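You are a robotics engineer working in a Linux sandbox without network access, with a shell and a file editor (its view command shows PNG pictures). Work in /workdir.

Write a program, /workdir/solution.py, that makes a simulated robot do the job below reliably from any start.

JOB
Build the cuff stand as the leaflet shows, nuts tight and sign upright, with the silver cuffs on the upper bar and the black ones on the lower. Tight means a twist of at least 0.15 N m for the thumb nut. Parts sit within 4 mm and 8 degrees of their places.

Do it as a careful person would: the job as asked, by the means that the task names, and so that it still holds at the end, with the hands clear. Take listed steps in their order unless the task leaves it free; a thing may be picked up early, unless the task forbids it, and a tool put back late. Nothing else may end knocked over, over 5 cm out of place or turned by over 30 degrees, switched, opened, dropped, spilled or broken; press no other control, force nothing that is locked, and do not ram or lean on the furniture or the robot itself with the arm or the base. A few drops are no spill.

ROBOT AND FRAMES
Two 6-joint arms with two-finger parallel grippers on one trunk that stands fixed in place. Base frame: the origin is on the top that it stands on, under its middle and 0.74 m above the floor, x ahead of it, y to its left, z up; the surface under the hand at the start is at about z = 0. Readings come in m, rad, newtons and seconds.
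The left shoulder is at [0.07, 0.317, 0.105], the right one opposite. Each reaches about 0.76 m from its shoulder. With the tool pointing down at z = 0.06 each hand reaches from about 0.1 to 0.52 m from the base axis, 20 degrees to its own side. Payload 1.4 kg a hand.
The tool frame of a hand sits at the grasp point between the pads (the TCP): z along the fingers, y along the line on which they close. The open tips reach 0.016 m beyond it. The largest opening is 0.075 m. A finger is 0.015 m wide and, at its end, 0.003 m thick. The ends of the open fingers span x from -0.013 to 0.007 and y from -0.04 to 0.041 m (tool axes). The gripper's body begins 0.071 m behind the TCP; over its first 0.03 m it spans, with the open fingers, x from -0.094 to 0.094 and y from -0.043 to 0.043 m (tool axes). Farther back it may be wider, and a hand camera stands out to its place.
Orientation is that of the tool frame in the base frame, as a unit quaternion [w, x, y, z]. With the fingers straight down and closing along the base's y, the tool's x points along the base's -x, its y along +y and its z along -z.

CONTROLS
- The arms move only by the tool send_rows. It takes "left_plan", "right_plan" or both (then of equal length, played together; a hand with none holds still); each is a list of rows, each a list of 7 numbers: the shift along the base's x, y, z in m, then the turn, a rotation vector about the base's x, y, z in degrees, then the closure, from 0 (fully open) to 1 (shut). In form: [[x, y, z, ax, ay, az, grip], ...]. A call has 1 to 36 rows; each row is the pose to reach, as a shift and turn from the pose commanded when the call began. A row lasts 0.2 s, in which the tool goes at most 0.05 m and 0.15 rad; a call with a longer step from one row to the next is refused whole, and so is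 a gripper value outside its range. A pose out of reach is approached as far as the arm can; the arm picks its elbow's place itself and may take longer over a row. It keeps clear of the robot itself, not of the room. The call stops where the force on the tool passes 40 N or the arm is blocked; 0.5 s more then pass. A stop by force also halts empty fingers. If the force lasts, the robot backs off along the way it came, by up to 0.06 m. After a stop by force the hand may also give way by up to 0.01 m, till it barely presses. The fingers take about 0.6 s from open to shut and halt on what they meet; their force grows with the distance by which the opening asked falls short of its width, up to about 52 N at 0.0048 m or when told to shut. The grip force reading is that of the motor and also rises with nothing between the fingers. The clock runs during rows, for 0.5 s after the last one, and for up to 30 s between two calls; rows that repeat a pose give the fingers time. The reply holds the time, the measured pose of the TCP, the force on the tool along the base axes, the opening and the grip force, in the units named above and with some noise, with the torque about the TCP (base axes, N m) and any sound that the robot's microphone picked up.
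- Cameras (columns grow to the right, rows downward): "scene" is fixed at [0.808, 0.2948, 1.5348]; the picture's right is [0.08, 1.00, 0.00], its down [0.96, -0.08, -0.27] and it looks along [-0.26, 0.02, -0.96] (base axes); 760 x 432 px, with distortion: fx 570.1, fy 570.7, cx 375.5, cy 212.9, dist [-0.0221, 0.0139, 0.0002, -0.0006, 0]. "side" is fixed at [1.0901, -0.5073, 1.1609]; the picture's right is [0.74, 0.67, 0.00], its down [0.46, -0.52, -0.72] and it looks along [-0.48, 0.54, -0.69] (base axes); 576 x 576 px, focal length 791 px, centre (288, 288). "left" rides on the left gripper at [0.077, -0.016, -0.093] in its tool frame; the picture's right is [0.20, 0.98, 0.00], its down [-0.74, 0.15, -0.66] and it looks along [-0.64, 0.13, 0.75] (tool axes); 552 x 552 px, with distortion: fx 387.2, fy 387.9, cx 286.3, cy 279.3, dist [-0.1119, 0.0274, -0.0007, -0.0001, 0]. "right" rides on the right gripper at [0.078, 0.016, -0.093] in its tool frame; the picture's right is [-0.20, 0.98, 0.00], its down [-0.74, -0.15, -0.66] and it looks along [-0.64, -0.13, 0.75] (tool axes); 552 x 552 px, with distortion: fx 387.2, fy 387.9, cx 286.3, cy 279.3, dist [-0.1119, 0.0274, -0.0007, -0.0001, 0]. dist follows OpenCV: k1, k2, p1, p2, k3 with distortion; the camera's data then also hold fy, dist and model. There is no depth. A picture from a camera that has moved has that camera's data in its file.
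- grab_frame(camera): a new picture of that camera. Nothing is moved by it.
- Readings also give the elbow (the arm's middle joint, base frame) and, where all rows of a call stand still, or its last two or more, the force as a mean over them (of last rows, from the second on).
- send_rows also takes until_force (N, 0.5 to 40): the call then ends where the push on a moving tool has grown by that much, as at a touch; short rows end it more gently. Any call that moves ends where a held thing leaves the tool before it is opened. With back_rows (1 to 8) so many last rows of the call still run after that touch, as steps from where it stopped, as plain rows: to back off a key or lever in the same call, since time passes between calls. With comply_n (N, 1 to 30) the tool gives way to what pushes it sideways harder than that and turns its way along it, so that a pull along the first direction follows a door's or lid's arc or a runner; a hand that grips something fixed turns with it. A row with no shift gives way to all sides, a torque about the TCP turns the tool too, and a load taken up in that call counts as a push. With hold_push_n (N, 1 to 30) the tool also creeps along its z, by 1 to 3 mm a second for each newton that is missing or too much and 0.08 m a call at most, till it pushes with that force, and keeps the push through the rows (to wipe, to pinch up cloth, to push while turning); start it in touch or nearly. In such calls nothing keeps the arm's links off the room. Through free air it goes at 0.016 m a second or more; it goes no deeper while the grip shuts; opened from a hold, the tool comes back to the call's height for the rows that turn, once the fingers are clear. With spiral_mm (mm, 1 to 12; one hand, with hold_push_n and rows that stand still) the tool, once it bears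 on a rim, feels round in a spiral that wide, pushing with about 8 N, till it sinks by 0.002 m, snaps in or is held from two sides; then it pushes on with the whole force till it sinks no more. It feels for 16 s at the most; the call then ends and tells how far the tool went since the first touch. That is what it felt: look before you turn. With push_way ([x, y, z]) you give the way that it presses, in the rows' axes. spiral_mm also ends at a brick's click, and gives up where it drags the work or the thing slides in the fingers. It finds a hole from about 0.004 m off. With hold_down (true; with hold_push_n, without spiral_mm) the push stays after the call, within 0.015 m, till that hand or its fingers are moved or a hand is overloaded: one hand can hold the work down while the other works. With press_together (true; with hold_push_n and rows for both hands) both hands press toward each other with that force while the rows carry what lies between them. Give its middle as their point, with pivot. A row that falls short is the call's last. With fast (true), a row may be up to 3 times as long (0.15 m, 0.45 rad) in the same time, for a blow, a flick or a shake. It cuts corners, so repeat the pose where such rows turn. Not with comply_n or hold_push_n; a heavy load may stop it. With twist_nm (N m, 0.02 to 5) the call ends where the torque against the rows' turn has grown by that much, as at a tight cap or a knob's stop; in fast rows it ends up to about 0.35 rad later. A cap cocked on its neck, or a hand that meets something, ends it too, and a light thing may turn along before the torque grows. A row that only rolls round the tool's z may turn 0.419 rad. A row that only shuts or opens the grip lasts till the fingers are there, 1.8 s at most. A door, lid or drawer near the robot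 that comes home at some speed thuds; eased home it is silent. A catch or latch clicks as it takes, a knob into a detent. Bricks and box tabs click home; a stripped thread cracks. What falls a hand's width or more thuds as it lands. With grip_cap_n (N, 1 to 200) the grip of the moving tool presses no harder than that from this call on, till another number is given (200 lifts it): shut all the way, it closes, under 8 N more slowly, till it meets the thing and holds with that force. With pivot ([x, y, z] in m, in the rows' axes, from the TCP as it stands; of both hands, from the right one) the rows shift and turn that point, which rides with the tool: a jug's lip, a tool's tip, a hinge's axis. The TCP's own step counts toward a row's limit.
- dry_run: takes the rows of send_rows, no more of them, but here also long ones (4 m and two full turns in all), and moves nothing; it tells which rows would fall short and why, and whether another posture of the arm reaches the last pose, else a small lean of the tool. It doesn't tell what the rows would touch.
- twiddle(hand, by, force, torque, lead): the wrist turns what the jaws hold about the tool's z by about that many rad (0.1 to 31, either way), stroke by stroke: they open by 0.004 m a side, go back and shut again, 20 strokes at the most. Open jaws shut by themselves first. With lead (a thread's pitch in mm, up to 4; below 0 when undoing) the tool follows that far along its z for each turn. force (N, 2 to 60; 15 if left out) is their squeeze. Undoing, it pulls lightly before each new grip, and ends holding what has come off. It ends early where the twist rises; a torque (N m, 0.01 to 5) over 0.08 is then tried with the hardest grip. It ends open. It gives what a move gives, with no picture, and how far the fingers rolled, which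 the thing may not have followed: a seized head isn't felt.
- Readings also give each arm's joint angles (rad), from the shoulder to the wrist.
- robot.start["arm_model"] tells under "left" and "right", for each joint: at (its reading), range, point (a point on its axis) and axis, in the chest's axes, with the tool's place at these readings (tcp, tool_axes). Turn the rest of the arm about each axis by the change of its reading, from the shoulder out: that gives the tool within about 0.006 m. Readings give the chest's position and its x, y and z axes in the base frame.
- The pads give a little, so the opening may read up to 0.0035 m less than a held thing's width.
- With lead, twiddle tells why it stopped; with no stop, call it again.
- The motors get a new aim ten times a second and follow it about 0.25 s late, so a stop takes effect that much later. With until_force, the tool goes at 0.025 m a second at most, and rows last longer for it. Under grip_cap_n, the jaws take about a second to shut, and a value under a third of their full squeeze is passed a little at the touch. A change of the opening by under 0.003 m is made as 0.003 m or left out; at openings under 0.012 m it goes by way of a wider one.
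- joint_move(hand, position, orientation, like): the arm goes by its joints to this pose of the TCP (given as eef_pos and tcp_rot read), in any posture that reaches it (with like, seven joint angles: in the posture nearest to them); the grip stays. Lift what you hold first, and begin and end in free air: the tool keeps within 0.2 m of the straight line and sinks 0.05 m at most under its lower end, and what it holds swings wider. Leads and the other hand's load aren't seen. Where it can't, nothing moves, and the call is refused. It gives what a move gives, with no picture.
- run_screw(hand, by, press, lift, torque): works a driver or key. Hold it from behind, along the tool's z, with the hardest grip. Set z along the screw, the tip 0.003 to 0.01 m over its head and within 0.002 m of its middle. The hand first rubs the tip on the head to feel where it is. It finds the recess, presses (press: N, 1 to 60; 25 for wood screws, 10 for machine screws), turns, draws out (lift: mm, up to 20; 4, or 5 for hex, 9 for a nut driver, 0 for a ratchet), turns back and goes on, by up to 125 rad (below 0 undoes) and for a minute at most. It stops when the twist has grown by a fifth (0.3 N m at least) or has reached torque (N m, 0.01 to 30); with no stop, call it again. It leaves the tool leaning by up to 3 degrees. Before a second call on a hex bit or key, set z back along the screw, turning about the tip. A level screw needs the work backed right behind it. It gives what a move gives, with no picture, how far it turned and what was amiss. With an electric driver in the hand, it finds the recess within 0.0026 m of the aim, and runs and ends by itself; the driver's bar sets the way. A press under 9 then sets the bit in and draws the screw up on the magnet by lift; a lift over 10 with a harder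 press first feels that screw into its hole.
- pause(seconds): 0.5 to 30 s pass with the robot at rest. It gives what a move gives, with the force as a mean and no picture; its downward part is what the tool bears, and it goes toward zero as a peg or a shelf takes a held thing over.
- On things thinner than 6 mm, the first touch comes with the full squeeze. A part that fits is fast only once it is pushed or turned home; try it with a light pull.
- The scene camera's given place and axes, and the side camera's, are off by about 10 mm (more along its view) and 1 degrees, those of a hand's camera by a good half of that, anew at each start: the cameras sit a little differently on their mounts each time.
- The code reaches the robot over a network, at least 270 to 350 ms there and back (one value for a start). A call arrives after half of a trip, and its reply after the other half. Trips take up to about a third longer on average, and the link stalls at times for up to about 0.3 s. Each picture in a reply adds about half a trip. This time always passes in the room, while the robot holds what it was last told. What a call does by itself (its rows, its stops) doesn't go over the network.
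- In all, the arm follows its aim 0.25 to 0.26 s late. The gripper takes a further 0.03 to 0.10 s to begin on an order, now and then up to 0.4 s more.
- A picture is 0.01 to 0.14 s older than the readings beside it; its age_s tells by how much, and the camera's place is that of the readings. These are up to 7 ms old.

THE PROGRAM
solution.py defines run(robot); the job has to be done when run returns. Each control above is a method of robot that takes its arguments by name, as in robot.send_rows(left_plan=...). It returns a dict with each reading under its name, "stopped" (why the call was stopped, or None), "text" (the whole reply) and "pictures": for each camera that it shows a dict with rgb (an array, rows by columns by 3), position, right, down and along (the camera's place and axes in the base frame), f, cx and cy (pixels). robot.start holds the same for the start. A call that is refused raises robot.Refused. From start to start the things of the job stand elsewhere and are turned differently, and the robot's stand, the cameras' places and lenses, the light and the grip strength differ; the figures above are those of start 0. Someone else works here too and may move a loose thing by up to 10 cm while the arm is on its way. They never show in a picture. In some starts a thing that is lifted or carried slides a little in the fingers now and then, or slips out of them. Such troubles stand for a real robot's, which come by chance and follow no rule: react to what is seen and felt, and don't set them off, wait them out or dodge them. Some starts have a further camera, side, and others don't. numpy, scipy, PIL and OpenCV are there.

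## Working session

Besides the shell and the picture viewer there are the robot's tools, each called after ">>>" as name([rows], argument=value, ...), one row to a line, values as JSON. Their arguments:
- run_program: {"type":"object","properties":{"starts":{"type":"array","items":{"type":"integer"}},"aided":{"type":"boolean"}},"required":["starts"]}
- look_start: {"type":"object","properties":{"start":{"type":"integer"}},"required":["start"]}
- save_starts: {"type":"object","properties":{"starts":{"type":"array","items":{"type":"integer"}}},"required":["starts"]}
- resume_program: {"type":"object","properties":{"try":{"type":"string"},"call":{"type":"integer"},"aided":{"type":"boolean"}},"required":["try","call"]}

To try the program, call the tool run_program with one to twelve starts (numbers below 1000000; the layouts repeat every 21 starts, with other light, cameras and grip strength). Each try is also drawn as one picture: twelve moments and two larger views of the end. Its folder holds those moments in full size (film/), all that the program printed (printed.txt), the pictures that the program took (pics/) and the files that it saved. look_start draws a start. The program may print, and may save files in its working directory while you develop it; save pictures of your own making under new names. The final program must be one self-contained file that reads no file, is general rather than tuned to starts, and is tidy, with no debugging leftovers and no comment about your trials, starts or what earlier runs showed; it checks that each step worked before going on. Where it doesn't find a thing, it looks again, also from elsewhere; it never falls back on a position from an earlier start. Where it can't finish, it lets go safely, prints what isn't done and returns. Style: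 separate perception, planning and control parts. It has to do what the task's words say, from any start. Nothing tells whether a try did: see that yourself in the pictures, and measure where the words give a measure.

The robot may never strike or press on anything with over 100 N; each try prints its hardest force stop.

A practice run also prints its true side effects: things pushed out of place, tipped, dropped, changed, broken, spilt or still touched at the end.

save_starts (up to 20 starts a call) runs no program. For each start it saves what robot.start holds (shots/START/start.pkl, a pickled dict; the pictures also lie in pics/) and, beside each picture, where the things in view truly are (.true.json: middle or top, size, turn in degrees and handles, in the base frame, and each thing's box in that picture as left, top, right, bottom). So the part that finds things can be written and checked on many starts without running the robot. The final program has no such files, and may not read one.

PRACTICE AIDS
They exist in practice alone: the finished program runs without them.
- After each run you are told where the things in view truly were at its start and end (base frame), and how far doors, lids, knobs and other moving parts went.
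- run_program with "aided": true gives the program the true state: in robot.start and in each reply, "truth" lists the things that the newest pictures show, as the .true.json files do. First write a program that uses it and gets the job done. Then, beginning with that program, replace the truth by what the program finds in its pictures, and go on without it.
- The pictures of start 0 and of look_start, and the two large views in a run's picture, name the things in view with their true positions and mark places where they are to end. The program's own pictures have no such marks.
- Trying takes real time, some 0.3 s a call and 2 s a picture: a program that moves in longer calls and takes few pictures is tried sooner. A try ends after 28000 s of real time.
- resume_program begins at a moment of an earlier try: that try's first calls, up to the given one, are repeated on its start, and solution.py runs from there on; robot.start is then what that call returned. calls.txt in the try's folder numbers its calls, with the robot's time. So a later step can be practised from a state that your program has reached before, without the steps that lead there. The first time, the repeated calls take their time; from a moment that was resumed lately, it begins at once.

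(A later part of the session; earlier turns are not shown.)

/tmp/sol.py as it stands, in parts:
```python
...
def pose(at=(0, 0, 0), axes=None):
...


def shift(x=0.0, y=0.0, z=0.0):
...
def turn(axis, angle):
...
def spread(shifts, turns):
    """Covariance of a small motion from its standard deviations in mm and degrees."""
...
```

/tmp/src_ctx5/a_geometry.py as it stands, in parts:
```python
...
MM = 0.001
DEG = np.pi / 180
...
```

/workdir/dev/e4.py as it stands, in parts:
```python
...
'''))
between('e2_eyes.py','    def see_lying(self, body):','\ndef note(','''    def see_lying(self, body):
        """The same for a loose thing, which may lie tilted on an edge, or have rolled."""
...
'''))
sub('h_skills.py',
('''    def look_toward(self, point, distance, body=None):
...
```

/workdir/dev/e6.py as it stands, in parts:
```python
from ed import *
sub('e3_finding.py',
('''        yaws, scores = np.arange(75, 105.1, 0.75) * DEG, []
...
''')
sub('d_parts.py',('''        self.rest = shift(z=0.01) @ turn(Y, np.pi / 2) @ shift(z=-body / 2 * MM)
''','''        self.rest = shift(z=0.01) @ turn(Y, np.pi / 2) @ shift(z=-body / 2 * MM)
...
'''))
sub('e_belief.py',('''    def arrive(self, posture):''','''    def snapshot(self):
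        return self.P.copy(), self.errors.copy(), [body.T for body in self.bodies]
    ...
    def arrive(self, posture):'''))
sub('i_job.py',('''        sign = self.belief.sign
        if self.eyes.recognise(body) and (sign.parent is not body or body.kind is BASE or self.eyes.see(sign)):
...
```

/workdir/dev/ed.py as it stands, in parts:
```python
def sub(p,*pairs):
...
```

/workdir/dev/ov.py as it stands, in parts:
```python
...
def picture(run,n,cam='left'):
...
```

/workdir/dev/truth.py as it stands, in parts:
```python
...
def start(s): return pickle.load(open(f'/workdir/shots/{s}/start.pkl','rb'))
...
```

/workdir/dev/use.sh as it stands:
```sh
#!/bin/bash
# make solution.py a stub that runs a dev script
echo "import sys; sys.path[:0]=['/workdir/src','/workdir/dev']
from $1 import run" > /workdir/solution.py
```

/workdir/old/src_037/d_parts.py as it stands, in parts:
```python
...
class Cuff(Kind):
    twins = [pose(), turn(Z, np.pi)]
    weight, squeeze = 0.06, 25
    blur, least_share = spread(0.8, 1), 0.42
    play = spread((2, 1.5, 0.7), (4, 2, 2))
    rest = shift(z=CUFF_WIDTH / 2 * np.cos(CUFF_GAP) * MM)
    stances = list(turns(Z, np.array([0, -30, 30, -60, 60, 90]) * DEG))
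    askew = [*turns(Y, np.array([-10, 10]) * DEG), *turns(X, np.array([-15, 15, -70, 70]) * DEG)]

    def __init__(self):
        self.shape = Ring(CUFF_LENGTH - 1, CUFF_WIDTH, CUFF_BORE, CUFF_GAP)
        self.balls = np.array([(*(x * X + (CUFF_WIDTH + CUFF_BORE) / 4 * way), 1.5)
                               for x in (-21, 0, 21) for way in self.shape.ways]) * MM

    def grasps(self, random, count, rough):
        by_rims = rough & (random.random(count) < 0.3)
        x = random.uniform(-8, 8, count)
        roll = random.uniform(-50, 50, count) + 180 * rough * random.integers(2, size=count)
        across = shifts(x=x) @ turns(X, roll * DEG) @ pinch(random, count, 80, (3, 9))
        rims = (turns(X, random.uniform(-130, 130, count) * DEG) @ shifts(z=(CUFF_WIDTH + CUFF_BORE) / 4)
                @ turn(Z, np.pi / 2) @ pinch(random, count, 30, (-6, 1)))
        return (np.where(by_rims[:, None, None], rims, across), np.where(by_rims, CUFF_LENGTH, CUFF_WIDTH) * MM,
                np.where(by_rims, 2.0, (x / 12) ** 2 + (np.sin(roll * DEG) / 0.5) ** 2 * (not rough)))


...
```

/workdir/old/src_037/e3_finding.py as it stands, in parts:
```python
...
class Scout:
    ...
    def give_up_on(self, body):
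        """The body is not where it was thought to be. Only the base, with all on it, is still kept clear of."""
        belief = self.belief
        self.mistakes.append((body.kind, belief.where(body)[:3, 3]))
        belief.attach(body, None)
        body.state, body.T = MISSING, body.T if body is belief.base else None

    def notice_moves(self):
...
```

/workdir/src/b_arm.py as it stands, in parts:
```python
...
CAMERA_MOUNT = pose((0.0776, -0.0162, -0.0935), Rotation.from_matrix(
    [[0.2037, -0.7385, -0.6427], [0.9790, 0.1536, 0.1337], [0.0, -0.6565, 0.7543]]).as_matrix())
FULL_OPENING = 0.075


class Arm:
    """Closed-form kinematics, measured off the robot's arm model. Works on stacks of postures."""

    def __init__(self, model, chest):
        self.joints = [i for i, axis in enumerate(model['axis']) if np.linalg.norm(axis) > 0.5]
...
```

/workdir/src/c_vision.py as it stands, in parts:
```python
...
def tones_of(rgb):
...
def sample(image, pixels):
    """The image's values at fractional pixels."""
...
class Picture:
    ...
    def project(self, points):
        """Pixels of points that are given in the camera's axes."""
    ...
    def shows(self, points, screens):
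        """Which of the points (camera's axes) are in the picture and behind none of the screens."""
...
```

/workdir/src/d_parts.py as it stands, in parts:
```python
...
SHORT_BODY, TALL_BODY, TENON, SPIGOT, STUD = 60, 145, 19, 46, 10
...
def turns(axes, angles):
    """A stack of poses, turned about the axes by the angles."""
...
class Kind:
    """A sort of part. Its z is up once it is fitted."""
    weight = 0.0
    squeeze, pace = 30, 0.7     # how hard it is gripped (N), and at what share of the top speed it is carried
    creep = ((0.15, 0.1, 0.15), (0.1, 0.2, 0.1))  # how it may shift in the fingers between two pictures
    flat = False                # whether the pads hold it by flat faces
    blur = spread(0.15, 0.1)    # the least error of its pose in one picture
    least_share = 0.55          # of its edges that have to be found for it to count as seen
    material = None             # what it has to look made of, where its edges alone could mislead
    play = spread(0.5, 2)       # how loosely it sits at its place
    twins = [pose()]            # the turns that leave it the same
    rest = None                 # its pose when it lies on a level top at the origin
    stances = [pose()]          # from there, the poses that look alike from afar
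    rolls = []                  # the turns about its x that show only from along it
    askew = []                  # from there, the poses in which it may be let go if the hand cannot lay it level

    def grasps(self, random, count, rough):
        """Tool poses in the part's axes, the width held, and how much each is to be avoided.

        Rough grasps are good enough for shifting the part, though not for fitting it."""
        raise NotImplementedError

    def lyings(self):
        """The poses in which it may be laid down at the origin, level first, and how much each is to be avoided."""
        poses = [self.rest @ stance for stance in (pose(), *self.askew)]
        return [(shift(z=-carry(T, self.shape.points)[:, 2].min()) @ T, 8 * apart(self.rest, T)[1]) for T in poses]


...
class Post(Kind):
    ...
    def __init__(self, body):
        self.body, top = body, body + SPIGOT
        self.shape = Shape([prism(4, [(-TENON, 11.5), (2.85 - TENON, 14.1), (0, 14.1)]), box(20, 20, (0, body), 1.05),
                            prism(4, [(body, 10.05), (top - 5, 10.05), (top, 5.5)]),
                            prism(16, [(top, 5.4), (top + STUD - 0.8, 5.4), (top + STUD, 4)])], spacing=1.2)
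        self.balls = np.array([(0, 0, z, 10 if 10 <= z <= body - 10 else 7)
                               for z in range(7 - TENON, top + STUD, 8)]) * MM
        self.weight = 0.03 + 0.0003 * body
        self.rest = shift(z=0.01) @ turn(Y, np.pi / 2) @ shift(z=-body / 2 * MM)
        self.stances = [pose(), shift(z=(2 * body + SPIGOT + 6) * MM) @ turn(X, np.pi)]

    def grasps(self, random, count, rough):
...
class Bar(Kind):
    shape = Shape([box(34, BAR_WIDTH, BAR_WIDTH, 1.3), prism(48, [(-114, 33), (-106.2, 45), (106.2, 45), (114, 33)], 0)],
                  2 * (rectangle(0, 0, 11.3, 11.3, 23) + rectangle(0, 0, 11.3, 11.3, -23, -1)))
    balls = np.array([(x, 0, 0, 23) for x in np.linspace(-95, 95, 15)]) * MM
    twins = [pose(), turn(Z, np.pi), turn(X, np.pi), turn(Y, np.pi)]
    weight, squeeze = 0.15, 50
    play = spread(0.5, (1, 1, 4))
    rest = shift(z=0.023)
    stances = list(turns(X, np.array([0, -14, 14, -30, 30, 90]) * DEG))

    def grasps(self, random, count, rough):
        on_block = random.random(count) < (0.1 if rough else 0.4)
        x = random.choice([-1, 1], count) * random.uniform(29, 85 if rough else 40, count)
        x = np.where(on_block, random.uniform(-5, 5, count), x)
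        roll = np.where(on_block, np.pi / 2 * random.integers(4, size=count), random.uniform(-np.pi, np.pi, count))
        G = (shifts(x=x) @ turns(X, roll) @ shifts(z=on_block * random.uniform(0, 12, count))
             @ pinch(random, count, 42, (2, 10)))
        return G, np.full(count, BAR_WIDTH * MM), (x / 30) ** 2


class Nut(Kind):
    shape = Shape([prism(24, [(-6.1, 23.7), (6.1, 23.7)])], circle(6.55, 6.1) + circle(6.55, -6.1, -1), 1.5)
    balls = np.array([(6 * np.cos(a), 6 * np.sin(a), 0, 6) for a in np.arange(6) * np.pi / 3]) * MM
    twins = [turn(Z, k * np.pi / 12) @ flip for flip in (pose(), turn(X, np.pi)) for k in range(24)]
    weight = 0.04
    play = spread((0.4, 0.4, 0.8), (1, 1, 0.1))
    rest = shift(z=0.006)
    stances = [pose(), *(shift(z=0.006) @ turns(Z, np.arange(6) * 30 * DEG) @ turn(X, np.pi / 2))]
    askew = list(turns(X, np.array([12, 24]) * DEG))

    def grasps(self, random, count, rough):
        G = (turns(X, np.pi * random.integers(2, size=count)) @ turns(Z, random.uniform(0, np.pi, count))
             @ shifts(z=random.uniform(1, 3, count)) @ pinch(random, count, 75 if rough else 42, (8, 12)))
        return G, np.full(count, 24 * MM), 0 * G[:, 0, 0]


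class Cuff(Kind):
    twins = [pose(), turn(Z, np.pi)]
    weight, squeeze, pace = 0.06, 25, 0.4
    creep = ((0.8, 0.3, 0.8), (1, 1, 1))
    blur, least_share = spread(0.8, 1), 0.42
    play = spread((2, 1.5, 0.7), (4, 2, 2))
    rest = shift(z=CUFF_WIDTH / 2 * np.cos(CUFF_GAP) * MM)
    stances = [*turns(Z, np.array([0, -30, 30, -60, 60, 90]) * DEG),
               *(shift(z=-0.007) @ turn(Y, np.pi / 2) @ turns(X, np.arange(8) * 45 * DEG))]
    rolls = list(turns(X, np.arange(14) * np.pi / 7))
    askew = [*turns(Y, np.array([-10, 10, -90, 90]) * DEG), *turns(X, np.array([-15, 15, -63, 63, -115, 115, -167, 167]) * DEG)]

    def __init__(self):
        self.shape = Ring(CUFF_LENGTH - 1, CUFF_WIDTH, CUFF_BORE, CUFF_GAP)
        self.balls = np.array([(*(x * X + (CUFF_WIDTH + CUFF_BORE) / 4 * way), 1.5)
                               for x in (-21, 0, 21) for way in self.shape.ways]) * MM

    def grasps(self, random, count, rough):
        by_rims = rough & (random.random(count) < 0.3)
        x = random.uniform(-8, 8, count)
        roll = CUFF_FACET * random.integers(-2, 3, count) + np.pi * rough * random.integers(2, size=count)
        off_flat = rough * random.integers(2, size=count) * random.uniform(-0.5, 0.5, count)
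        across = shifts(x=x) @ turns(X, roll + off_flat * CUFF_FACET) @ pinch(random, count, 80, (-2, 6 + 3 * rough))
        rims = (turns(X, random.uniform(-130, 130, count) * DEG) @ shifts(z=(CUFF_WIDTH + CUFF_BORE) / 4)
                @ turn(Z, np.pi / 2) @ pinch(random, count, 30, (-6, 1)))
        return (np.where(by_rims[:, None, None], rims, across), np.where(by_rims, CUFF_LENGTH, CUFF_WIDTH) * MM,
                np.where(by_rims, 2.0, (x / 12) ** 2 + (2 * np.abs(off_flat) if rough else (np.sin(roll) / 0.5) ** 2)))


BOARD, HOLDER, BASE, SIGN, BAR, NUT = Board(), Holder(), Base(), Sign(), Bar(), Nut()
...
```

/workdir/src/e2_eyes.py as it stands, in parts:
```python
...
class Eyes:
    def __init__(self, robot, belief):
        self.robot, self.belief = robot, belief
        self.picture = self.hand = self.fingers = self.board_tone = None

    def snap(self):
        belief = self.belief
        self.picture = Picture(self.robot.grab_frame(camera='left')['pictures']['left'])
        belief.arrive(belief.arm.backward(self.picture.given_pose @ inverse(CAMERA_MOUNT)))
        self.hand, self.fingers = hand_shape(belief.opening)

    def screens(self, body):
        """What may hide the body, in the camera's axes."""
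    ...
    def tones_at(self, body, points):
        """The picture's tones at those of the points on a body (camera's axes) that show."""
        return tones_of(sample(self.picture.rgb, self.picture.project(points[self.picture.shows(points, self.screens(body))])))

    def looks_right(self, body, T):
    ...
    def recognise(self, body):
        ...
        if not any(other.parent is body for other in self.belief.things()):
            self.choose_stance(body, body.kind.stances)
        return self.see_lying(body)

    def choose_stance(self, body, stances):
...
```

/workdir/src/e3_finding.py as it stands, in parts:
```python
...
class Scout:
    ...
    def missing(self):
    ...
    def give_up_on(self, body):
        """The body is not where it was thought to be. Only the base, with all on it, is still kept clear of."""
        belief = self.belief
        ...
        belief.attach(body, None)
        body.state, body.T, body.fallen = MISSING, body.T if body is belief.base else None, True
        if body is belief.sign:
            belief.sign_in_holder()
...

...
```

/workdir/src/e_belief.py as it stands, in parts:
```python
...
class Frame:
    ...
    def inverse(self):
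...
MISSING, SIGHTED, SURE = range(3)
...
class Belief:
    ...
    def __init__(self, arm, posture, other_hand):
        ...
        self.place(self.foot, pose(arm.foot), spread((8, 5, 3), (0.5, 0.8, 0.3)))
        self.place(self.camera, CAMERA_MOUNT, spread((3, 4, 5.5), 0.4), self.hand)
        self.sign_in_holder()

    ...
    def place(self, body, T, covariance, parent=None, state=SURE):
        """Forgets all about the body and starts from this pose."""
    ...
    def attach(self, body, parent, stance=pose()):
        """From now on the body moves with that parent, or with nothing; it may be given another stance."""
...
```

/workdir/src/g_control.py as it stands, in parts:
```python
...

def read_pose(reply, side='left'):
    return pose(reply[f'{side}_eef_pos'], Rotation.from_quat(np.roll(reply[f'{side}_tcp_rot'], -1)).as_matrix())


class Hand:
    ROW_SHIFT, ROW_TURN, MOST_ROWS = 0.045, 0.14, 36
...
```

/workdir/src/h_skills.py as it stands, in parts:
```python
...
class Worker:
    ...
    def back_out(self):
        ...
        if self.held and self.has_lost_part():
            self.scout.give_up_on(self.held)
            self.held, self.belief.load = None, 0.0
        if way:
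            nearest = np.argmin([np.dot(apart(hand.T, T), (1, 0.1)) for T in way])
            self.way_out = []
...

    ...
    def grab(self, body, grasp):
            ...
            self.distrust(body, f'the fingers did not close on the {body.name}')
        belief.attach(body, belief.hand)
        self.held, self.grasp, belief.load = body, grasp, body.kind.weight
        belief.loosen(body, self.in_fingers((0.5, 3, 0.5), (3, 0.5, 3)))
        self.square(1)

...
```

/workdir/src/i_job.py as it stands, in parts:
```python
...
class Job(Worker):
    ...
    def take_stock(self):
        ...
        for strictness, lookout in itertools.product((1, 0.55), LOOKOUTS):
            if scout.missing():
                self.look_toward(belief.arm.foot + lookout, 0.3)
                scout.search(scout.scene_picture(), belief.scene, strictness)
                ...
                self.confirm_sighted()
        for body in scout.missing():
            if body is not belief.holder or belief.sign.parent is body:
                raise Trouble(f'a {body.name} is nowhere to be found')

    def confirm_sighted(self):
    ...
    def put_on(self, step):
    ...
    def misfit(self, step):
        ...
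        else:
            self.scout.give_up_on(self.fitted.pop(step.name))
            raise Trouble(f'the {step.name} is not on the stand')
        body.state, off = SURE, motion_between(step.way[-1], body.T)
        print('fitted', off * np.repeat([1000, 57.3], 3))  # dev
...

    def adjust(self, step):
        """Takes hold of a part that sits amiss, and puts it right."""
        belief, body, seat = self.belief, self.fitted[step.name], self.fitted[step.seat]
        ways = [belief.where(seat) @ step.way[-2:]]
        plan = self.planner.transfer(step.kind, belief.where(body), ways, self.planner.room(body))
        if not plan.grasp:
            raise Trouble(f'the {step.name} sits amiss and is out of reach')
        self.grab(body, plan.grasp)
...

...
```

```bash
cd /workdir; cp -r src old/src_045; cd dev; python3 - <<'E'
from ed import *
sub('d_parts.py',
("""    stances = [pose()]          # from there, the poses that look alike from afar
""","""    stances = [pose()]          # from there, the poses that look alike from afar
    tumbles = []                # the further ones that it may be in after a fall
"""),
("""        self.stances = [pose(), shift(z=(2 * body + SPIGOT + 6) * MM) @ turn(X, np.pi)]
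""","""        self.tumbles = [shift(z=(2 * body + SPIGOT + 6) * MM) @ turn(X, np.pi)]
"""),
("""    stances = list(turns(X, np.array([0, -14, 14, -30, 30, 90]) * DEG))
""","""    stances = list(turns(X, np.array([0, -14, 14, -30, 30]) * DEG))
    tumbles = [turn(X, np.pi / 2)]
"""),
("""    stances = [pose(), *(shift(z=0.006) @ turns(Z, np.arange(6) * 30 * DEG) @ turn(X, np.pi / 2))]
""","""    tumbles = list(shift(z=0.006) @ turns(Z, np.arange(6) * 30 * DEG) @ turn(X, np.pi / 2))
"""),
("""    stances = [*turns(Z, np.array([0, -30, 30, -60, 60, 90]) * DEG),
               *(shift(z=-0.007) @ turn(Y, np.pi / 2) @ turns(X, np.arange(8) * 45 * DEG))]
""","""    stances = list(turns(Z, np.array([0, -30, 30, -60, 60, 90]) * DEG))
    tumbles = list(shift(z=-0.007) @ turn(Y, np.pi / 2) @ turns(X, np.arange(8) * 45 * DEG))
"""),
("""    askew = [*turns(Y, np.array([-10, 10, -90, 90]) * DEG), *turns(X, np.array([-15, 15, -63, 63, -115, 115, -167, 167]) * DEG)]
""","""    askew = [*turns(Y, np.array([-10, 10, -90, 90]) * DEG),
             *turns(X, np.array([-15, 15, -63, 63, -115, 115, -167, 167]) * DEG)]
"""))
sub('e2_eyes.py',
("""        self.picture = self.hand = self.fingers = self.board_tone = None
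""","""        self.picture = self.hand = self.fingers = self.board_tone = None
        self.given_mount = inverse(read_pose(robot.start)) @ Picture(robot.start['pictures']['left']).given_pose
        belief.place(belief.camera, self.given_mount, spread((3, 4, 5.5), 0.4), belief.hand)
"""),
("inverse(CAMERA_MOUNT)))","inverse(self.given_mount)))"),
("            self.choose_stance(body, body.kind.stances)\n","            self.choose_stance(body, body.kind.stances + body.kind.tumbles * body.fallen)\n"),
("""        return tones_of(sample(self.picture.rgb, self.picture.project(points[self.picture.shows(points, self.screens(body))])))
""","""        shown = points[self.picture.shows(points, self.screens(body))]
        return tones_of(sample(self.picture.rgb, self.picture.project(shown)))
"""))
sub('e_belief.py',("""        self.place(self.camera, CAMERA_MOUNT, spread((3, 4, 5.5), 0.4), self.hand)
""",""))
sub('g_control.py',("""def read_pose(reply, side='left'):
    return pose(reply[f'{side}_eef_pos'], Rotation.from_quat(np.roll(reply[f'{side}_tcp_rot'], -1)).as_matrix())


""",""))
sub('b_arm.py',("""FULL_OPENING = 0.075

""","""FULL_OPENING = 0.075


def read_pose(reply, side='left'):
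    return pose(reply[f'{side}_eef_pos'], Rotation.from_quat(np.roll(reply[f'{side}_tcp_rot'], -1)).as_matrix())

"""))
sub('e3_finding.py',("""        body.state, body.T, body.fallen = MISSING, body.T if body is belief.base else None, True
""","""        body.state, body.T = MISSING, body.T if body is belief.base else None
"""))
sub('h_skills.py',("""        belief.attach(body, belief.hand)
        self.held, self.grasp, belief.load = body, grasp, body.kind.weight
""","""        belief.attach(body, belief.hand)
        self.held, self.grasp, belief.load = body, grasp, body.kind.weight
"""),
("""            self.scout.give_up_on(self.held)
            self.held, self.belief.load = None, 0.0
""","""            self.scout.give_up_on(self.held)
            self.held.fallen = True
            self.held, self.belief.load = None, 0.0
"""))
sub('i_job.py',("""            self.scout.give_up_on(self.fitted.pop(step.name))
""","""            self.scout.give_up_on(self.fitted.pop(step.name))
            body.fallen = True
"""),
("""            if scout.missing():
                self.look_toward""","""            for body in scout.missing():
                body.fallen |= strictness < 1
            if scout.missing():
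                self.look_toward"""),
("""        belief, body, seat = self.belief, self.fitted[step.name], self.fitted[step.seat]
        ways =""","""        belief, body, seat = self.belief, self.fitted[step.name], self.fitted[step.seat]
        if step.kind is SIGN:
            del self.fitted[step.name]
            return self.put_on(step)
        ways ="""))
E
sed -n 1,60p p1.py; cat sim.py
```

```text
from aid import *
from truth import things,start
def layout(s):
    ts=things(s)
    for k in (s+21,):
        if k<40: ts+=[t for t in things(k) if not any(np.linalg.norm(np.subtract(t['centre'],o['centre']))<.004 and t['name']==o['name'] for o in ts)]
    L=true_poses(ts); D=dict(L)
    if 'holder' not in D and 'sign' in D: L.append(('holder',D['sign']@shift(z=-.0275)))
    if 'board' not in D and 'sign' in D: L.append(('board',shift(*(D['sign'][:2,3]-[.095,.07]),.009)@turn(Z,np.pi/2)))
    return L
def fill(b,s):
    for k,T in layout(s):
        x=[x for x in b.bodies if x.kind is KINDS[k] and x.T is None]
        if x: b.place(x[0],T,spread(1,1))
def world(s):
    d=start(1); arm=Arm(d['arm_model']['left'],np.array(d['chest position']))
    b=Belief(arm,np.zeros(6),read_pose(d,'right')); b.errors*=0; fill(b,s); b.P*=1e-4; return b,Planner(b)
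"""dev only: runs the real job code without physics or pictures, to test the planning. python3 dev/sim.py [-v] layouts..."""
import os; os.environ['OMP_NUM_THREADS']=os.environ['OPENBLAS_NUM_THREADS']='1'
from aid import *
import g_control; g_control.VERBOSE=False
from i_job import *
from p1 import layout,fill
from truth import start
import traceback,io,contextlib
POOLS={}
def make(s,jitter=0):
    class R: pass
    r=R(); r.start=start(s%21); job=Job(r); b=job.belief; h=job.hand; job.planner.pools=POOLS
    rnd=np.random.default_rng(s); b.errors*=0; fill(b,s%21)
    if s>=21:
        job.planner.random=rnd; b.errors[0]=rnd.standard_normal(6)*b.OFFSET_DOUBT; b.foot.T=b.foot.T@shift(*rnd.standard_normal(2)*.006)
        for x in rnd.permutation([x for x in b.stock if x.kind not in(HOLDER,BASE)])[:2]:
            for _ in range(50):
                T=shift(*rnd.uniform(-.07,.07,2))@x.T; c=carry(inverse(b.board.T)@T,x.kind.shape.corners)
                if job.planner.room(x).side_gaps(x.kind,T[None])[0]>.005 and (np.abs(c[:,:2])<[.42,.17]).all(): x.T=T; break
    b.P*=1e-4
    for x in b.stock: x.state=SIGHTED
    job.t=0; job.pics=0; job.drag=None
    def play(readings,opening=None,push=0.,midway=False):
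        q=np.array(readings); job.t+=.2*len(q)+.9
        if (np.minimum(q-b.arm.limits[:,0],b.arm.limits[:,1]-q)<0).any(): raise Trouble('JOINT LIMIT')
        if (b.arm.own_gap(q)<0).any(): raise Trouble('SELF')
        if opening is not None:
            h.asked_opening=opening
            b.opening=opening if opening>0 else job.width
        h.target=b.posture=q[-1]; tight=[x for x in b.things() if x.kind is NUT and x.parent not in(None,b.hand) and apart(b.where(x),h.T)[0]<.03]
        tz=.5 if tight and tight[0].T[2,3]<(tight[0].parent.kind.body+52.2)*MM else .08
        h.reply={'left_torque':[0,0,tz],'time':job.t}
    h.play=play; job.width=.02
    class E:
        def snap(s): job.pics+=1
        def see_fingers(s): pass
        def share_in_view(s,x): return 1.
        def see(s,x,*a,**k): b.P*=1e-4; return True
        see_lying=recognise=see
    job.eyes=E(); job.scout.notice_moves=lambda:None; job.scout.search=lambda *a:None
    grab,cb,sd,db=job.grab,job.carry_base,job.screw_down,job.drag_base
    def grab2(body,grasp): job.width=grasp.width-.001; grab(body,grasp)
    def cb2(plan): job.width=plan.grasp.width; print('carry',plan.cost); cb(plan)
    def db2(plan): job.width=0; print('carry-drag',plan.cost); db(plan._replace(way=[plan.way[0],plan.way[-1]@pose(-.02*unit((inverse(plan.way[-1])@plan.way[0])[:3,3])*-1)]))
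    def sd2(*a): job.width=.023; sd(*a)
    job.grab,job.carry_base,job.screw_down,job.drag_base=grab2,cb2,sd2,db2
    return job
if __name__=='__main__':
  V='-v' in sys.argv
  for s in [int(a) for a in sys.argv[1:] if a!='-v']:
    job=make(s); b=job.belief; t0=time.time(); out=io.StringIO(); res='OK'
    with contextlib.redirect_stdout(out):
        for name,f in job.steps()[:-1]+[('out',job.withdraw)]:
            print('@'+name.replace(' ','_'))
            if not job.attempt(name,f): res='FAIL'; break
    if V: print(out.getvalue())
    W=b.base.T; v=W[:3,3]-b.arm.foot; L=out.getvalue().split('\n')
    log=' '.join(l if not l[-1].isdigit() else ' '.join(l.split()[:-1])+' %.1f'%float(l.split()[-1]) for l in L if l.startswith(('@','direct','detour','aside','carry'))).replace('direct ','').replace('detour ','/')
    for a in('@finding_the_parts ','@placing_the_base ','@making_room ',' @out'): log=log.replace(a,'')
    print(s,res,'| r %.2f brg %.0f rel %.0f'%(np.linalg.norm(v[:2]),heading(v)/DEG,wrap(heading(W[:3,1])-heading(v))/DEG),'%.0fs cpu %.0fs |'%(job.t,time.time()-t0),log,[l[20:60] for l in L if l.startswith('a_geometry.Trouble')] or '',flush=True)
```

```bash
cd /workdir; sed -i 's/b=Belief(arm,np.zeros(6),read_pose(d,.right.)); b.errors\*=0;/b=Belief(arm,np.zeros(6),read_pose(d,"right")); b.place(b.camera,CAMERA_MOUNT,spread(1,1),b.hand); b.errors*=0;/' dev/p1.py; cd dev; timeout 300 python3 sim.py 15 2>&1 | tail -5 | cut -c1-600; cd ..; bash dev/use.sh x3
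```

```text
15 OK | r 0.29 brg 18 rel 35 1043s cpu 79s | carry 10.1 aside bar inf 5.2 aside nut inf 2.3 aside nut inf 6.2 aside silver cuff inf 2.6 @sign 0.4 @short_post inf /3.3 2.0 @tall_post inf /3.6 2.1 @lower_bar 1.4 @upper_bar 3.2 @lower_nut 0.7 @upper_nut 2.0 @first_silver_cuff 4.1 /3.0 2.0 @second_silver_cuff 2.2 @first_black_cuff 2.1 @second_black_cuff inf /3.4 2.5 
```

>>> run_program(starts=[126,141], aided=true)

```text
start 126: the program ran to its end; ended at 1555 s after 635 calls; force stops 0; side effects: none; picture: runs/046_start126/film.png
truly, at the start (base frame, m): stand base middle [0.247, 0.296, 0.022], turned 7.0 degrees; short post middle [0.313, 0.571, 0.019], turned -63.0 degrees; velvet bar middle [0.166, 0.052, 0.027], turned 84.0 degrees; black polish cuff middle [0.45, -0.063, 0.04], turned 140.0 degrees; black polish cuff middle [0.453, 0.029, 0.04], turned 91.0 degrees; tall post middle [0.242, 0.613, 0.019], turned -7.0 degrees; velvet bar middle [0.394, 0.102, 0.032], turned 6.0 degrees; silver cuff middle [0.483, 0.523, 0.04], turned 90.0 degrees; silver cuff middle [0.513, 0.716, 0.04], turned -57.0 degrees; cream sign middle [0.454, 0.414, 0.037], turned 91.0 degrees; thumb nut middle [0.518, 0.427, 0.015], turned -145.0 degrees; thumb nut middle [0.428, 0.189, 0.015], turned -6.0 degrees; cuff stand leaflet middle [0.072, 0.639, 0.133], turned 89.0 degrees; boxed cuff middle [0.235, -0.345, 0.034], turned 180.0 degrees; boxed cuff middle [0.235, -0.44, 0.034], turned 180.0 degrees; green work board middle [0.36, 0.343, 0.005], turned 91.0 degrees
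truly, at the end (base frame, m): stand base middle [0.335, 0.313, 0.022], turned -33.0 degrees; short post middle [0.322, 0.294, 0.084], turned 56.0 degrees; velvet bar middle [0.363, 0.357, 0.203], turned 145.0 degrees; black polish cuff middle [0.371, 0.261, 0.113], turned 145.0 degrees; black polish cuff middle [0.278, 0.325, 0.113], turned 146.0 degrees; tall post middle [0.363, 0.356, 0.126], turned -35.0 degrees; velvet bar middle [0.323, 0.294, 0.118], turned -34.0 degrees; silver cuff middle [0.41, 0.323, 0.198], turned -35.0 degrees; silver cuff middle [0.317, 0.389, 0.198], turned -35.0 degrees; cream sign middle [0.3, 0.26, 0.048], turned -33.0 degrees; thumb nut middle [0.322, 0.294, 0.147], turned -115.0 degrees; thumb nut middle [0.363, 0.356, 0.232], turned -173.0 degrees; boxed cuff middle [0.235, -0.345, 0.034], turned 180.0 degrees; boxed cuff middle [0.235, -0.44, 0.034], turned 180.0 degrees
DONE troubles 0 True

start 141: the program ran to its end; ended at 1439 s after 602 calls; force stops 0; side effects: none; picture: runs/046_start141/film.png
truly, at the start (base frame, m): stand base middle [0.298, 0.399, 0.022], turned 90.0 degrees; short post middle [0.313, 0.628, 0.019], turned -77.0 degrees; velvet bar middle [0.166, 0.291, 0.027], turned 89.0 degrees; black polish cuff middle [0.525, 0.226, 0.04], turned -111.0 degrees; black polish cuff middle [0.523, 0.138, 0.04], turned 29.0 degrees; tall post middle [0.242, 0.67, 0.019], turned -28.0 degrees; velvet bar middle [0.356, 0.172, 0.032], turned -165.0 degrees; silver cuff middle [0.455, 0.77, 0.04], turned 137.0 degrees; silver cuff middle [0.527, 0.585, 0.04], turned 18.0 degrees; cream sign middle [0.453, 0.47, 0.037], turned 90.0 degrees; thumb nut middle [0.402, 0.266, 0.015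], turned -121.0 degrees; thumb nut middle [0.538, 0.456, 0.011], turned -26.0 degrees; green work board middle [0.358, 0.399, 0.005], turned 90.0 degrees; boxed cuff middle [0.235, -0.295, 0.034], turned 180.0 degrees; boxed cuff middle [0.235, -0.39, 0.034], turned 180.0 degrees; sign holder middle [0.453, 0.47, 0.016], turned 90.0 degrees
truly, at the end (base frame, m): stand base middle [0.312, 0.376, 0.022], turned -23.0 degrees; short post middle [0.304, 0.355, 0.084], turned -21.0 degrees; velvet bar middle [0.332, 0.424, 0.203], turned -21.0 degrees; black polish cuff middle [0.356, 0.336, 0.113], turned -21.0 degrees; black polish cuff middle [0.251, 0.375, 0.113], turned -21.0 degrees; tall post middle [0.332, 0.424, 0.126], turned -22.0 degrees; velvet bar middle [0.304, 0.355, 0.118], turned 159.0 degrees; silver cuff middle [0.279, 0.445, 0.198], turned 159.0 degrees; silver cuff middle [0.385, 0.403, 0.198], turned -21.0 degrees; cream sign middle [0.288, 0.316, 0.047], turned -23.0 degrees; thumb nut middle [0.332, 0.424, 0.232], turned 133.0 degrees; thumb nut middle [0.304, 0.355, 0.147], turned -13.0 degrees; boxed cuff middle [0.235, -0.295, 0.034], turned 180.0 degrees; boxed cuff middle [0.235, -0.39, 0.034], turned 180.0 degrees
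DONE troubles 1 True
```

```bash
cd /workdir; for s in 126 141; do grep -E "^END|^SURVEY" runs/046_start$s/log.txt | cut -c1-700; grep -B1 -A0 "^Traceback" runs/046_start$s/log.txt | grep -v "^Traceback\|^--"; done; cat dev/t27.py | head -30
```

```text
SURVEY board [-11   9   0] 1 | sign [-11  10   0] 1 | base [-9  6  0] 1 | bar [-6  9  0] 1 | bar [-4  4  2] 2 | tall [-12   6   0] 2 | short [-14   8   0] 2 | black [-5 10  0] 0 | black [-3 13  0] 0 | silver [-14  12   0] 1 | silver [-20  10   0] 1 | holder [-11  10   0] 1 | nut [-11  12   0] 5 | nut [-8 10  0] 6
END DONE True sign(-0.5 -0.3 0.0|0 0) lbar(0.3 -0.3 -0.0|-1 0) ubar(-0.5 0.2 0.0|-2 0) lnut(-0.6 -0.8 -0.1|0 0) unut(0.1 -0.6 -0.1|0 0) S(1.5 -2.7 0.0|-2 4) S(-0.5 2.0 0.0|-2 2) B(2.5 -1.8 0.0|-2 1) B(1.7 1.2 0.0|-1 2)
SURVEY board [3 0 0] 0 | sign [3 0 0] 1 | base [3 4 0] 1 | bar [5 4 0] 0 | bar [2 2 1] 1 | tall [ 5 -3  0] 1 | short [ 5 -1  0] 1 | black [1 4 0] 0 | black [2 5 0] 1 | silver [ 3 -4  0] 2 | silver [0 2 0] 1 | holder [3 0 0] 1 | nut [ 3  1 -2] 4 | nut [3 4 0] 1
END DONE True sign(1.4 -1.4 -1.0|0 5) lbar(0.8 -0.3 -0.0|2 0) ubar(-0.3 0.0 0.0|2 0) lnut(0.8 -0.3 -0.1|0 0) unut(-0.3 0.0 -0.1|0 0) S(0.6 1.4 0.0|2 0) S(-1.3 -1.3 0.0|2 2) B(0.1 2.6 0.0|2 4) B(0.2 -2.6 0.0|2 5)
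making room: the nut does not show in the fingers
import sys,glob,pickle,numpy as np
sys.path[:0]=['../src']
w=lambda a,p:(a+p/2)%p-p/2
for d in sorted(glob.glob('/workdir/runs/%s*'%sys.argv[1])):
    L=open(d+'/log.txt').read().split('\n'); step=''; pic=None; ends={}
    for l in L:
        if l.startswith('==== STEP'): step=l[10:]
        if l.startswith('    PIC'): ends.setdefault(step,[]).append(int(l.split()[1]))
    out=[]
    for step,post,z in(('lower nut','short post',.118),('upper nut','tall post',.203)):
        s=[]
        nxt='upper nut' if step[0]=='l' else 'first silver cuff'
        for n in ends.get(step,[])[-7:]+ends.get(nxt,[])[:1]+ends.get('last check',[])[-1:]:
            try: T=pickle.load(open(d+'/v_%03d.pkl'%n,'rb'))['truth']
            except: continue
            B=[t for t in T if t['name']=='stand base']; P=[t for t in T if t['name']==post]; R=[t for t in T if t['name']=='velvet bar' and abs(t['centre'][2]-z)<.01]
            if B and P and R: s.append('%+.0f/%+.0f'%(w(P[0]['yaw']-B[0]['yaw'],90),w(R[0]['yaw']-B[0]['yaw'],180)))
        out.append(' '.join(s))
    print(d[-2:],' || '.join(out))
```

View /workdir/runs/046_start126/film.png

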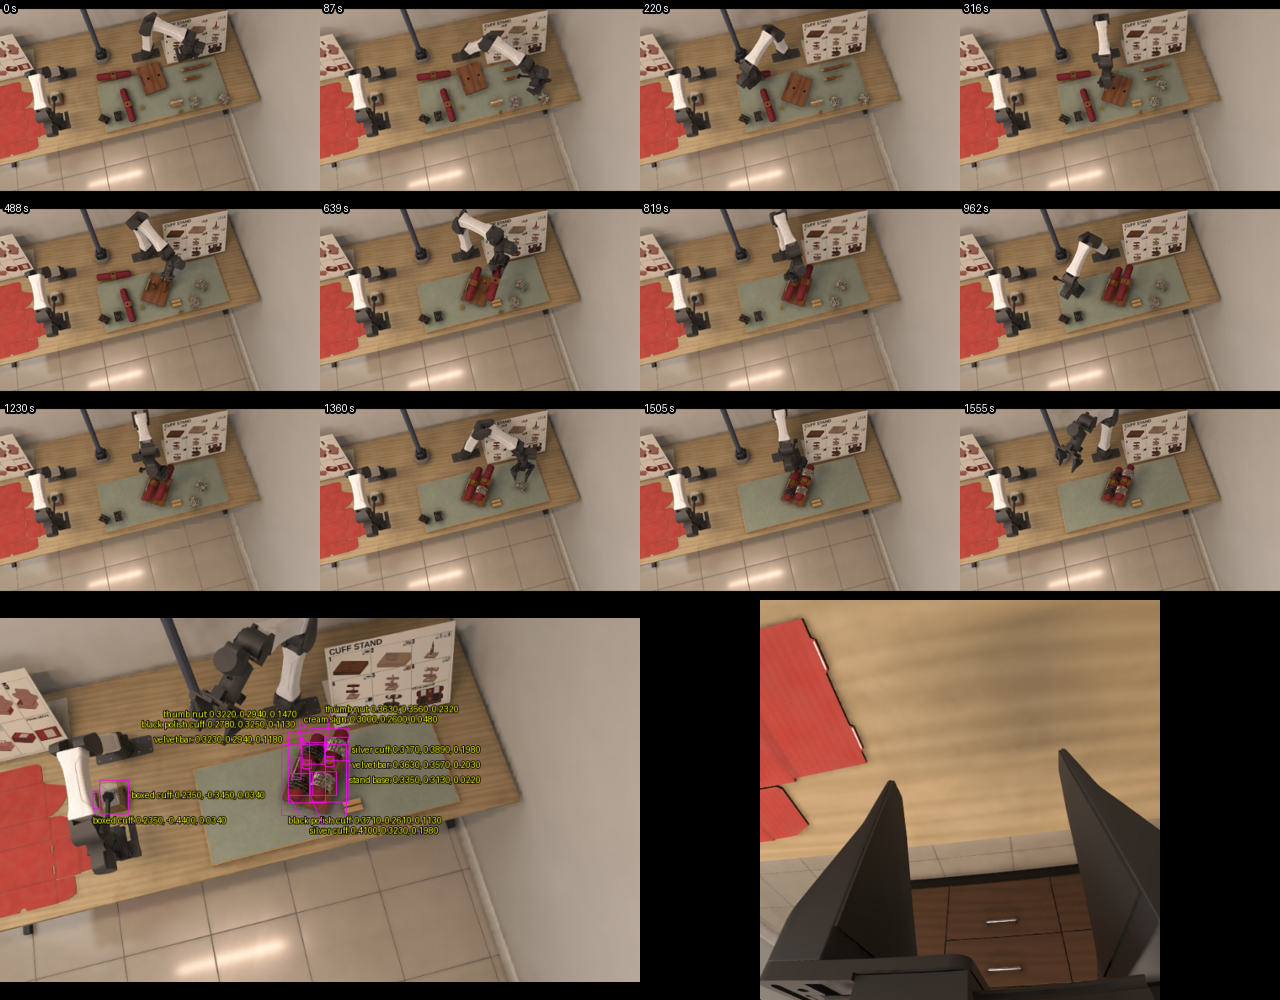

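```bash
cd /workdir; cat dev/tr.sh; bash dev/tr.sh 46_141 "does not show in the fingers" 22 | cut -c1-170; cd dev; python3 t27.py 046; for s in 126 141; do grep -E "^STROKE" ../runs/046_start$s/log.txt | cut -c1-220 | tail -8; done
```

```text
#!/bin/bash
# dev/tr.sh run_start pattern nlines [occurrence]: the log lines before a trouble
f=$(ls -d /workdir/runs/0*${1%_*}_start${1#*_})/log.txt
grep -v "^  File\|^    [a-z~(]\|see fingers\|^Traceback\|^a_geo\|^      *[~^]" $f | awk -v p="$2" -v n=$3 -v o=${4:-1} '{L[NR]=$0} $0~p{c++; if(c==o){for(i=NR-n;i<=NR;i++)print L[i]; exit}}' | sed -E 's/ +/ /g; s/None share/sh/; s/share/sh/; s/; the commanded pose.*//; s/trail //' | cut -c1-${W:-190}
 > 25 rows t 170.9 [ 0.1 -0.4 1.5] [ 0.1 -0.1 -0.1 0.1 0.3 0.1] F [-1.9, 3.3, -1.1] T [-0.04, -0.02, 0.02] w 0.044 51.5
 PIC 47
 see bar True sh 0.94 n 217 off [ 0.1 0.1 -0.1 -0.1 0.3 0.2] sd [0.4 0.3 0.6 0.7 0.5 0.5]
 > 4 rows t 175.1 [0.5 0.3 2. ] [-0.1 -0.3 -0. 0.1 0.1 0. ] F [-1.0, -0.9, 1.2] T [0.05, 0.02, 0.04] w 0.044 51.5
 > 2 rows t 176.3 [-0.2 0.3 1. ] [ 0.1 -0.2 0.1 0. 0.2 0.1] F [-0.3, 0.3, 0.3] T [-0.01, 0.03, 0.02] w 0.044 51.3
 > 3 rows t 177.7 [-0.4 0.1 1.9] [ 0.2 -0.2 0.1 0.2 0.4 -0. ] F [-0.5, 1.3, 2.5] T [-0.12, 0.31, -0.03] w 0.044 51.8
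 > 2 rows t 178.9 [-0.1 0. -0.5] [ 0.1 0.2 0.1 -0.1 0.3 -0. ] F [-1.8, 3.6, 0.6] T [0.02, -0.01, 0.0] w 0.0551 0.0
 > 5 rows t 180.7 [ 0.2 0.5 -2. ] [-0. 0.1 0.5 -0.5 0.1 -0.5] F [0.8, -0.1, -2.4] T [0.01, -0.04, -0.05] w 0.0551 0.0
 PIC 53
 see bar True sh 0.90 n 294 off [ 0.3 -0.7 1.7 -0.3 0.4 -0.1] sd [5.4 4.2 1.3 0.4 0.4 3.1]
aside nut inf 2.109244646141388
 > 29 rows t 194.5 [-1.8 1.6 0.6] [-0.1 -0.5 0.8 -0.3 0.4 -0.5] F [-8.4, -5.0, -2.7] T [0.04, -0.01, -0.01] w 0.0381 0.0
 PIC 56
 see nut True sh 0.90 n 102 off [-0.8 1. 2.6 0.1 0.5 0.5] sd [2.4 2. 1.9 1. 0.8 5.4]
 > 4 rows t 198.5 [-1.4 0.3 0.9] [-0. -0.3 0.3 0.1 0.1 -0.2] F [-7.2, -1.7, 0.0] T [0.02, 0.01, -0.02] w 0.0381 0.0
 > 2 rows t 199.7 [-0.6 -0.5 -0. ] [ 0.1 -0.2 0.3 -0.1 0.2 -0.2] F [-7.4, -2.1, -1.6] T [-0.04, 0.03, -0.03] w 0.0381 0.0
 > 4 rows t 201.3 [ 0. -0.6 1.9] [ 0.1 -0.2 -0.1 0.2 0.1 -0.2] F [0.0, 0.3, 1.8] T [-0.03, 0.02, -0.01] w 0.0381 0.1
 > 2 rows t 203.1 [ 0.5 0.2 -0.1] [ 0. 0.1 -0.2 -0. 0.1 0.1] F [0.1, -0.6, 1.5] T [0.03, -0.09, -0.03] w 0.023 30.9
 > 5 rows t 205.0 [ 1.3 -0.2 -1.6] [ 0.1 0.4 -0.3 -0.1 0. 0.1] F [1.1, 0.2, -2.6] T [0.0, -0.1, -0.03] w 0.023 30.7
 PIC 62
 see nut False sh 0.52 n 74 off [-0.9 -0.2 0.9 -0. 0.3 -0.1] sd [1.6 0.5 1.1 1. 0.7 1. ]
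 see nut False sh 0.52 n 74 off [-0.9 -0.2 0.9 -0. 0.3 -0.1] sd [1.6 0.5 1.1 1. 0.7 1. ]
making room: the nut does not show in the fingers
26 -2/-1 -2/-1 -2/-2 -2/-2 -2/-2 -2/-3 -2/-2 -1/-1 -1/-1 || -2/-2 -2/-2 -2/-2 -2/-2 -2/-2 -2/-2 -2/-2 -2/-2 -2/-2
41 -1/-1 -1/-1 -2/-1 -1/-1 -2/-1 -1/-1 +0/+1 +2/+2 +2/+2 || -1/+0 -2/-2 -2/-2 +1/+4 -2/+1 -2/-1 -2/-1 +1/+2 +1/+2
STROKE 0 [ -0.01  -0.   202.5 ] 0.1971 []
STROKE 4 [  0.01   0.   201.29] 0.1971 [0.06 0.07 0.08 0.08]
STROKE 8 [  0.09   0.03 200.14] 0.1971 [0.06 0.07 0.08 0.08 0.09 0.06 0.09 0.03]
STROKE 12 [  0.1    0.02 198.92] 0.1971 [ 0.06  0.07  0.08  0.08  0.09  0.06  0.09  0.03  0.1  -0.01  0.11  0.02]
STROKE 16 [  0.06   0.01 197.68] 0.1971 [ 0.06  0.07  0.08  0.08  0.09  0.06  0.09  0.03  0.1  -0.01  0.11  0.02  0.09  0.05  0.05  0.05]
STROKE 20 [  0.14   0.01 196.63] 0.1971 [ 0.06  0.07  0.08  0.08  0.09  0.06  0.09  0.03  0.1  -0.01  0.11  0.02  0.09  0.05  0.05  0.05  0.08  0.08  0.12  0.28]
STROKE 21 [  0.17  -0.01 196.66] 0.1971 [ 0.06  0.07  0.08  0.08  0.09  0.06  0.09  0.03  0.1  -0.01  0.11  0.02  0.09  0.05  0.05  0.05  0.08  0.08  0.12  0.28  0.28]
STROKE 22 [  0.18  -0.03 196.65] 0.1971 [ 0.06  0.07  0.08  0.08  0.09  0.06  0.09  0.03  0.1  -0.01  0.11  0.02  0.09  0.05  0.05  0.05  0.08  0.08  0.12  0.28  0.28  0.29]
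STROKE 19 [ -0.12  -0.11 112.  ] 0.11209999999999999 [0.07 0.12 0.06 0.16 0.08 0.12 0.09 0.06 0.04 0.11 0.08 0.07 0.09 0.08 0.09 0.06 0.11 0.13 0.34]
STROKE 0 [  0.01   0.04 202.2 ] 0.1971 []
STROKE 4 [  0.01   0.05 201.02] 0.1971 [0.1  0.11 0.07 0.02]
STROKE 8 [  0.07   0.07 199.89] 0.1971 [0.1  0.11 0.07 0.02 0.11 0.09 0.1  0.12]
STROKE 12 [ -0.01   0.06 198.77] 0.1971 [ 0.1   0.11  0.07  0.02  0.11  0.09  0.1   0.12 -0.04  0.06  0.05  0.09]
STROKE 16 [ -0.03   0.06 197.52] 0.1971 [ 0.1   0.11  0.07  0.02  0.11  0.09  0.1   0.12 -0.04  0.06  0.05  0.09  0.08  0.06  0.05  0.1 ]
STROKE 20 [ -0.06   0.03 196.4 ] 0.1971 [ 0.1   0.11  0.07  0.02  0.11  0.09  0.1   0.12 -0.04  0.06  0.05  0.09  0.08  0.06  0.05  0.1   0.12  0.1   0.11  0.17]
STROKE 21 [ -0.06   0.02 196.37] 0.1971 [ 0.1   0.11  0.07  0.02  0.11  0.09  0.1   0.12 -0.04  0.06  0.05  0.09  0.08  0.06  0.05  0.1   0.12  0.1   0.11  0.17  0.3 ]
```

```bash
cd /workdir; python3 dev/ov.py 46_141 2 1 56 62
```

```text
(no output)
```

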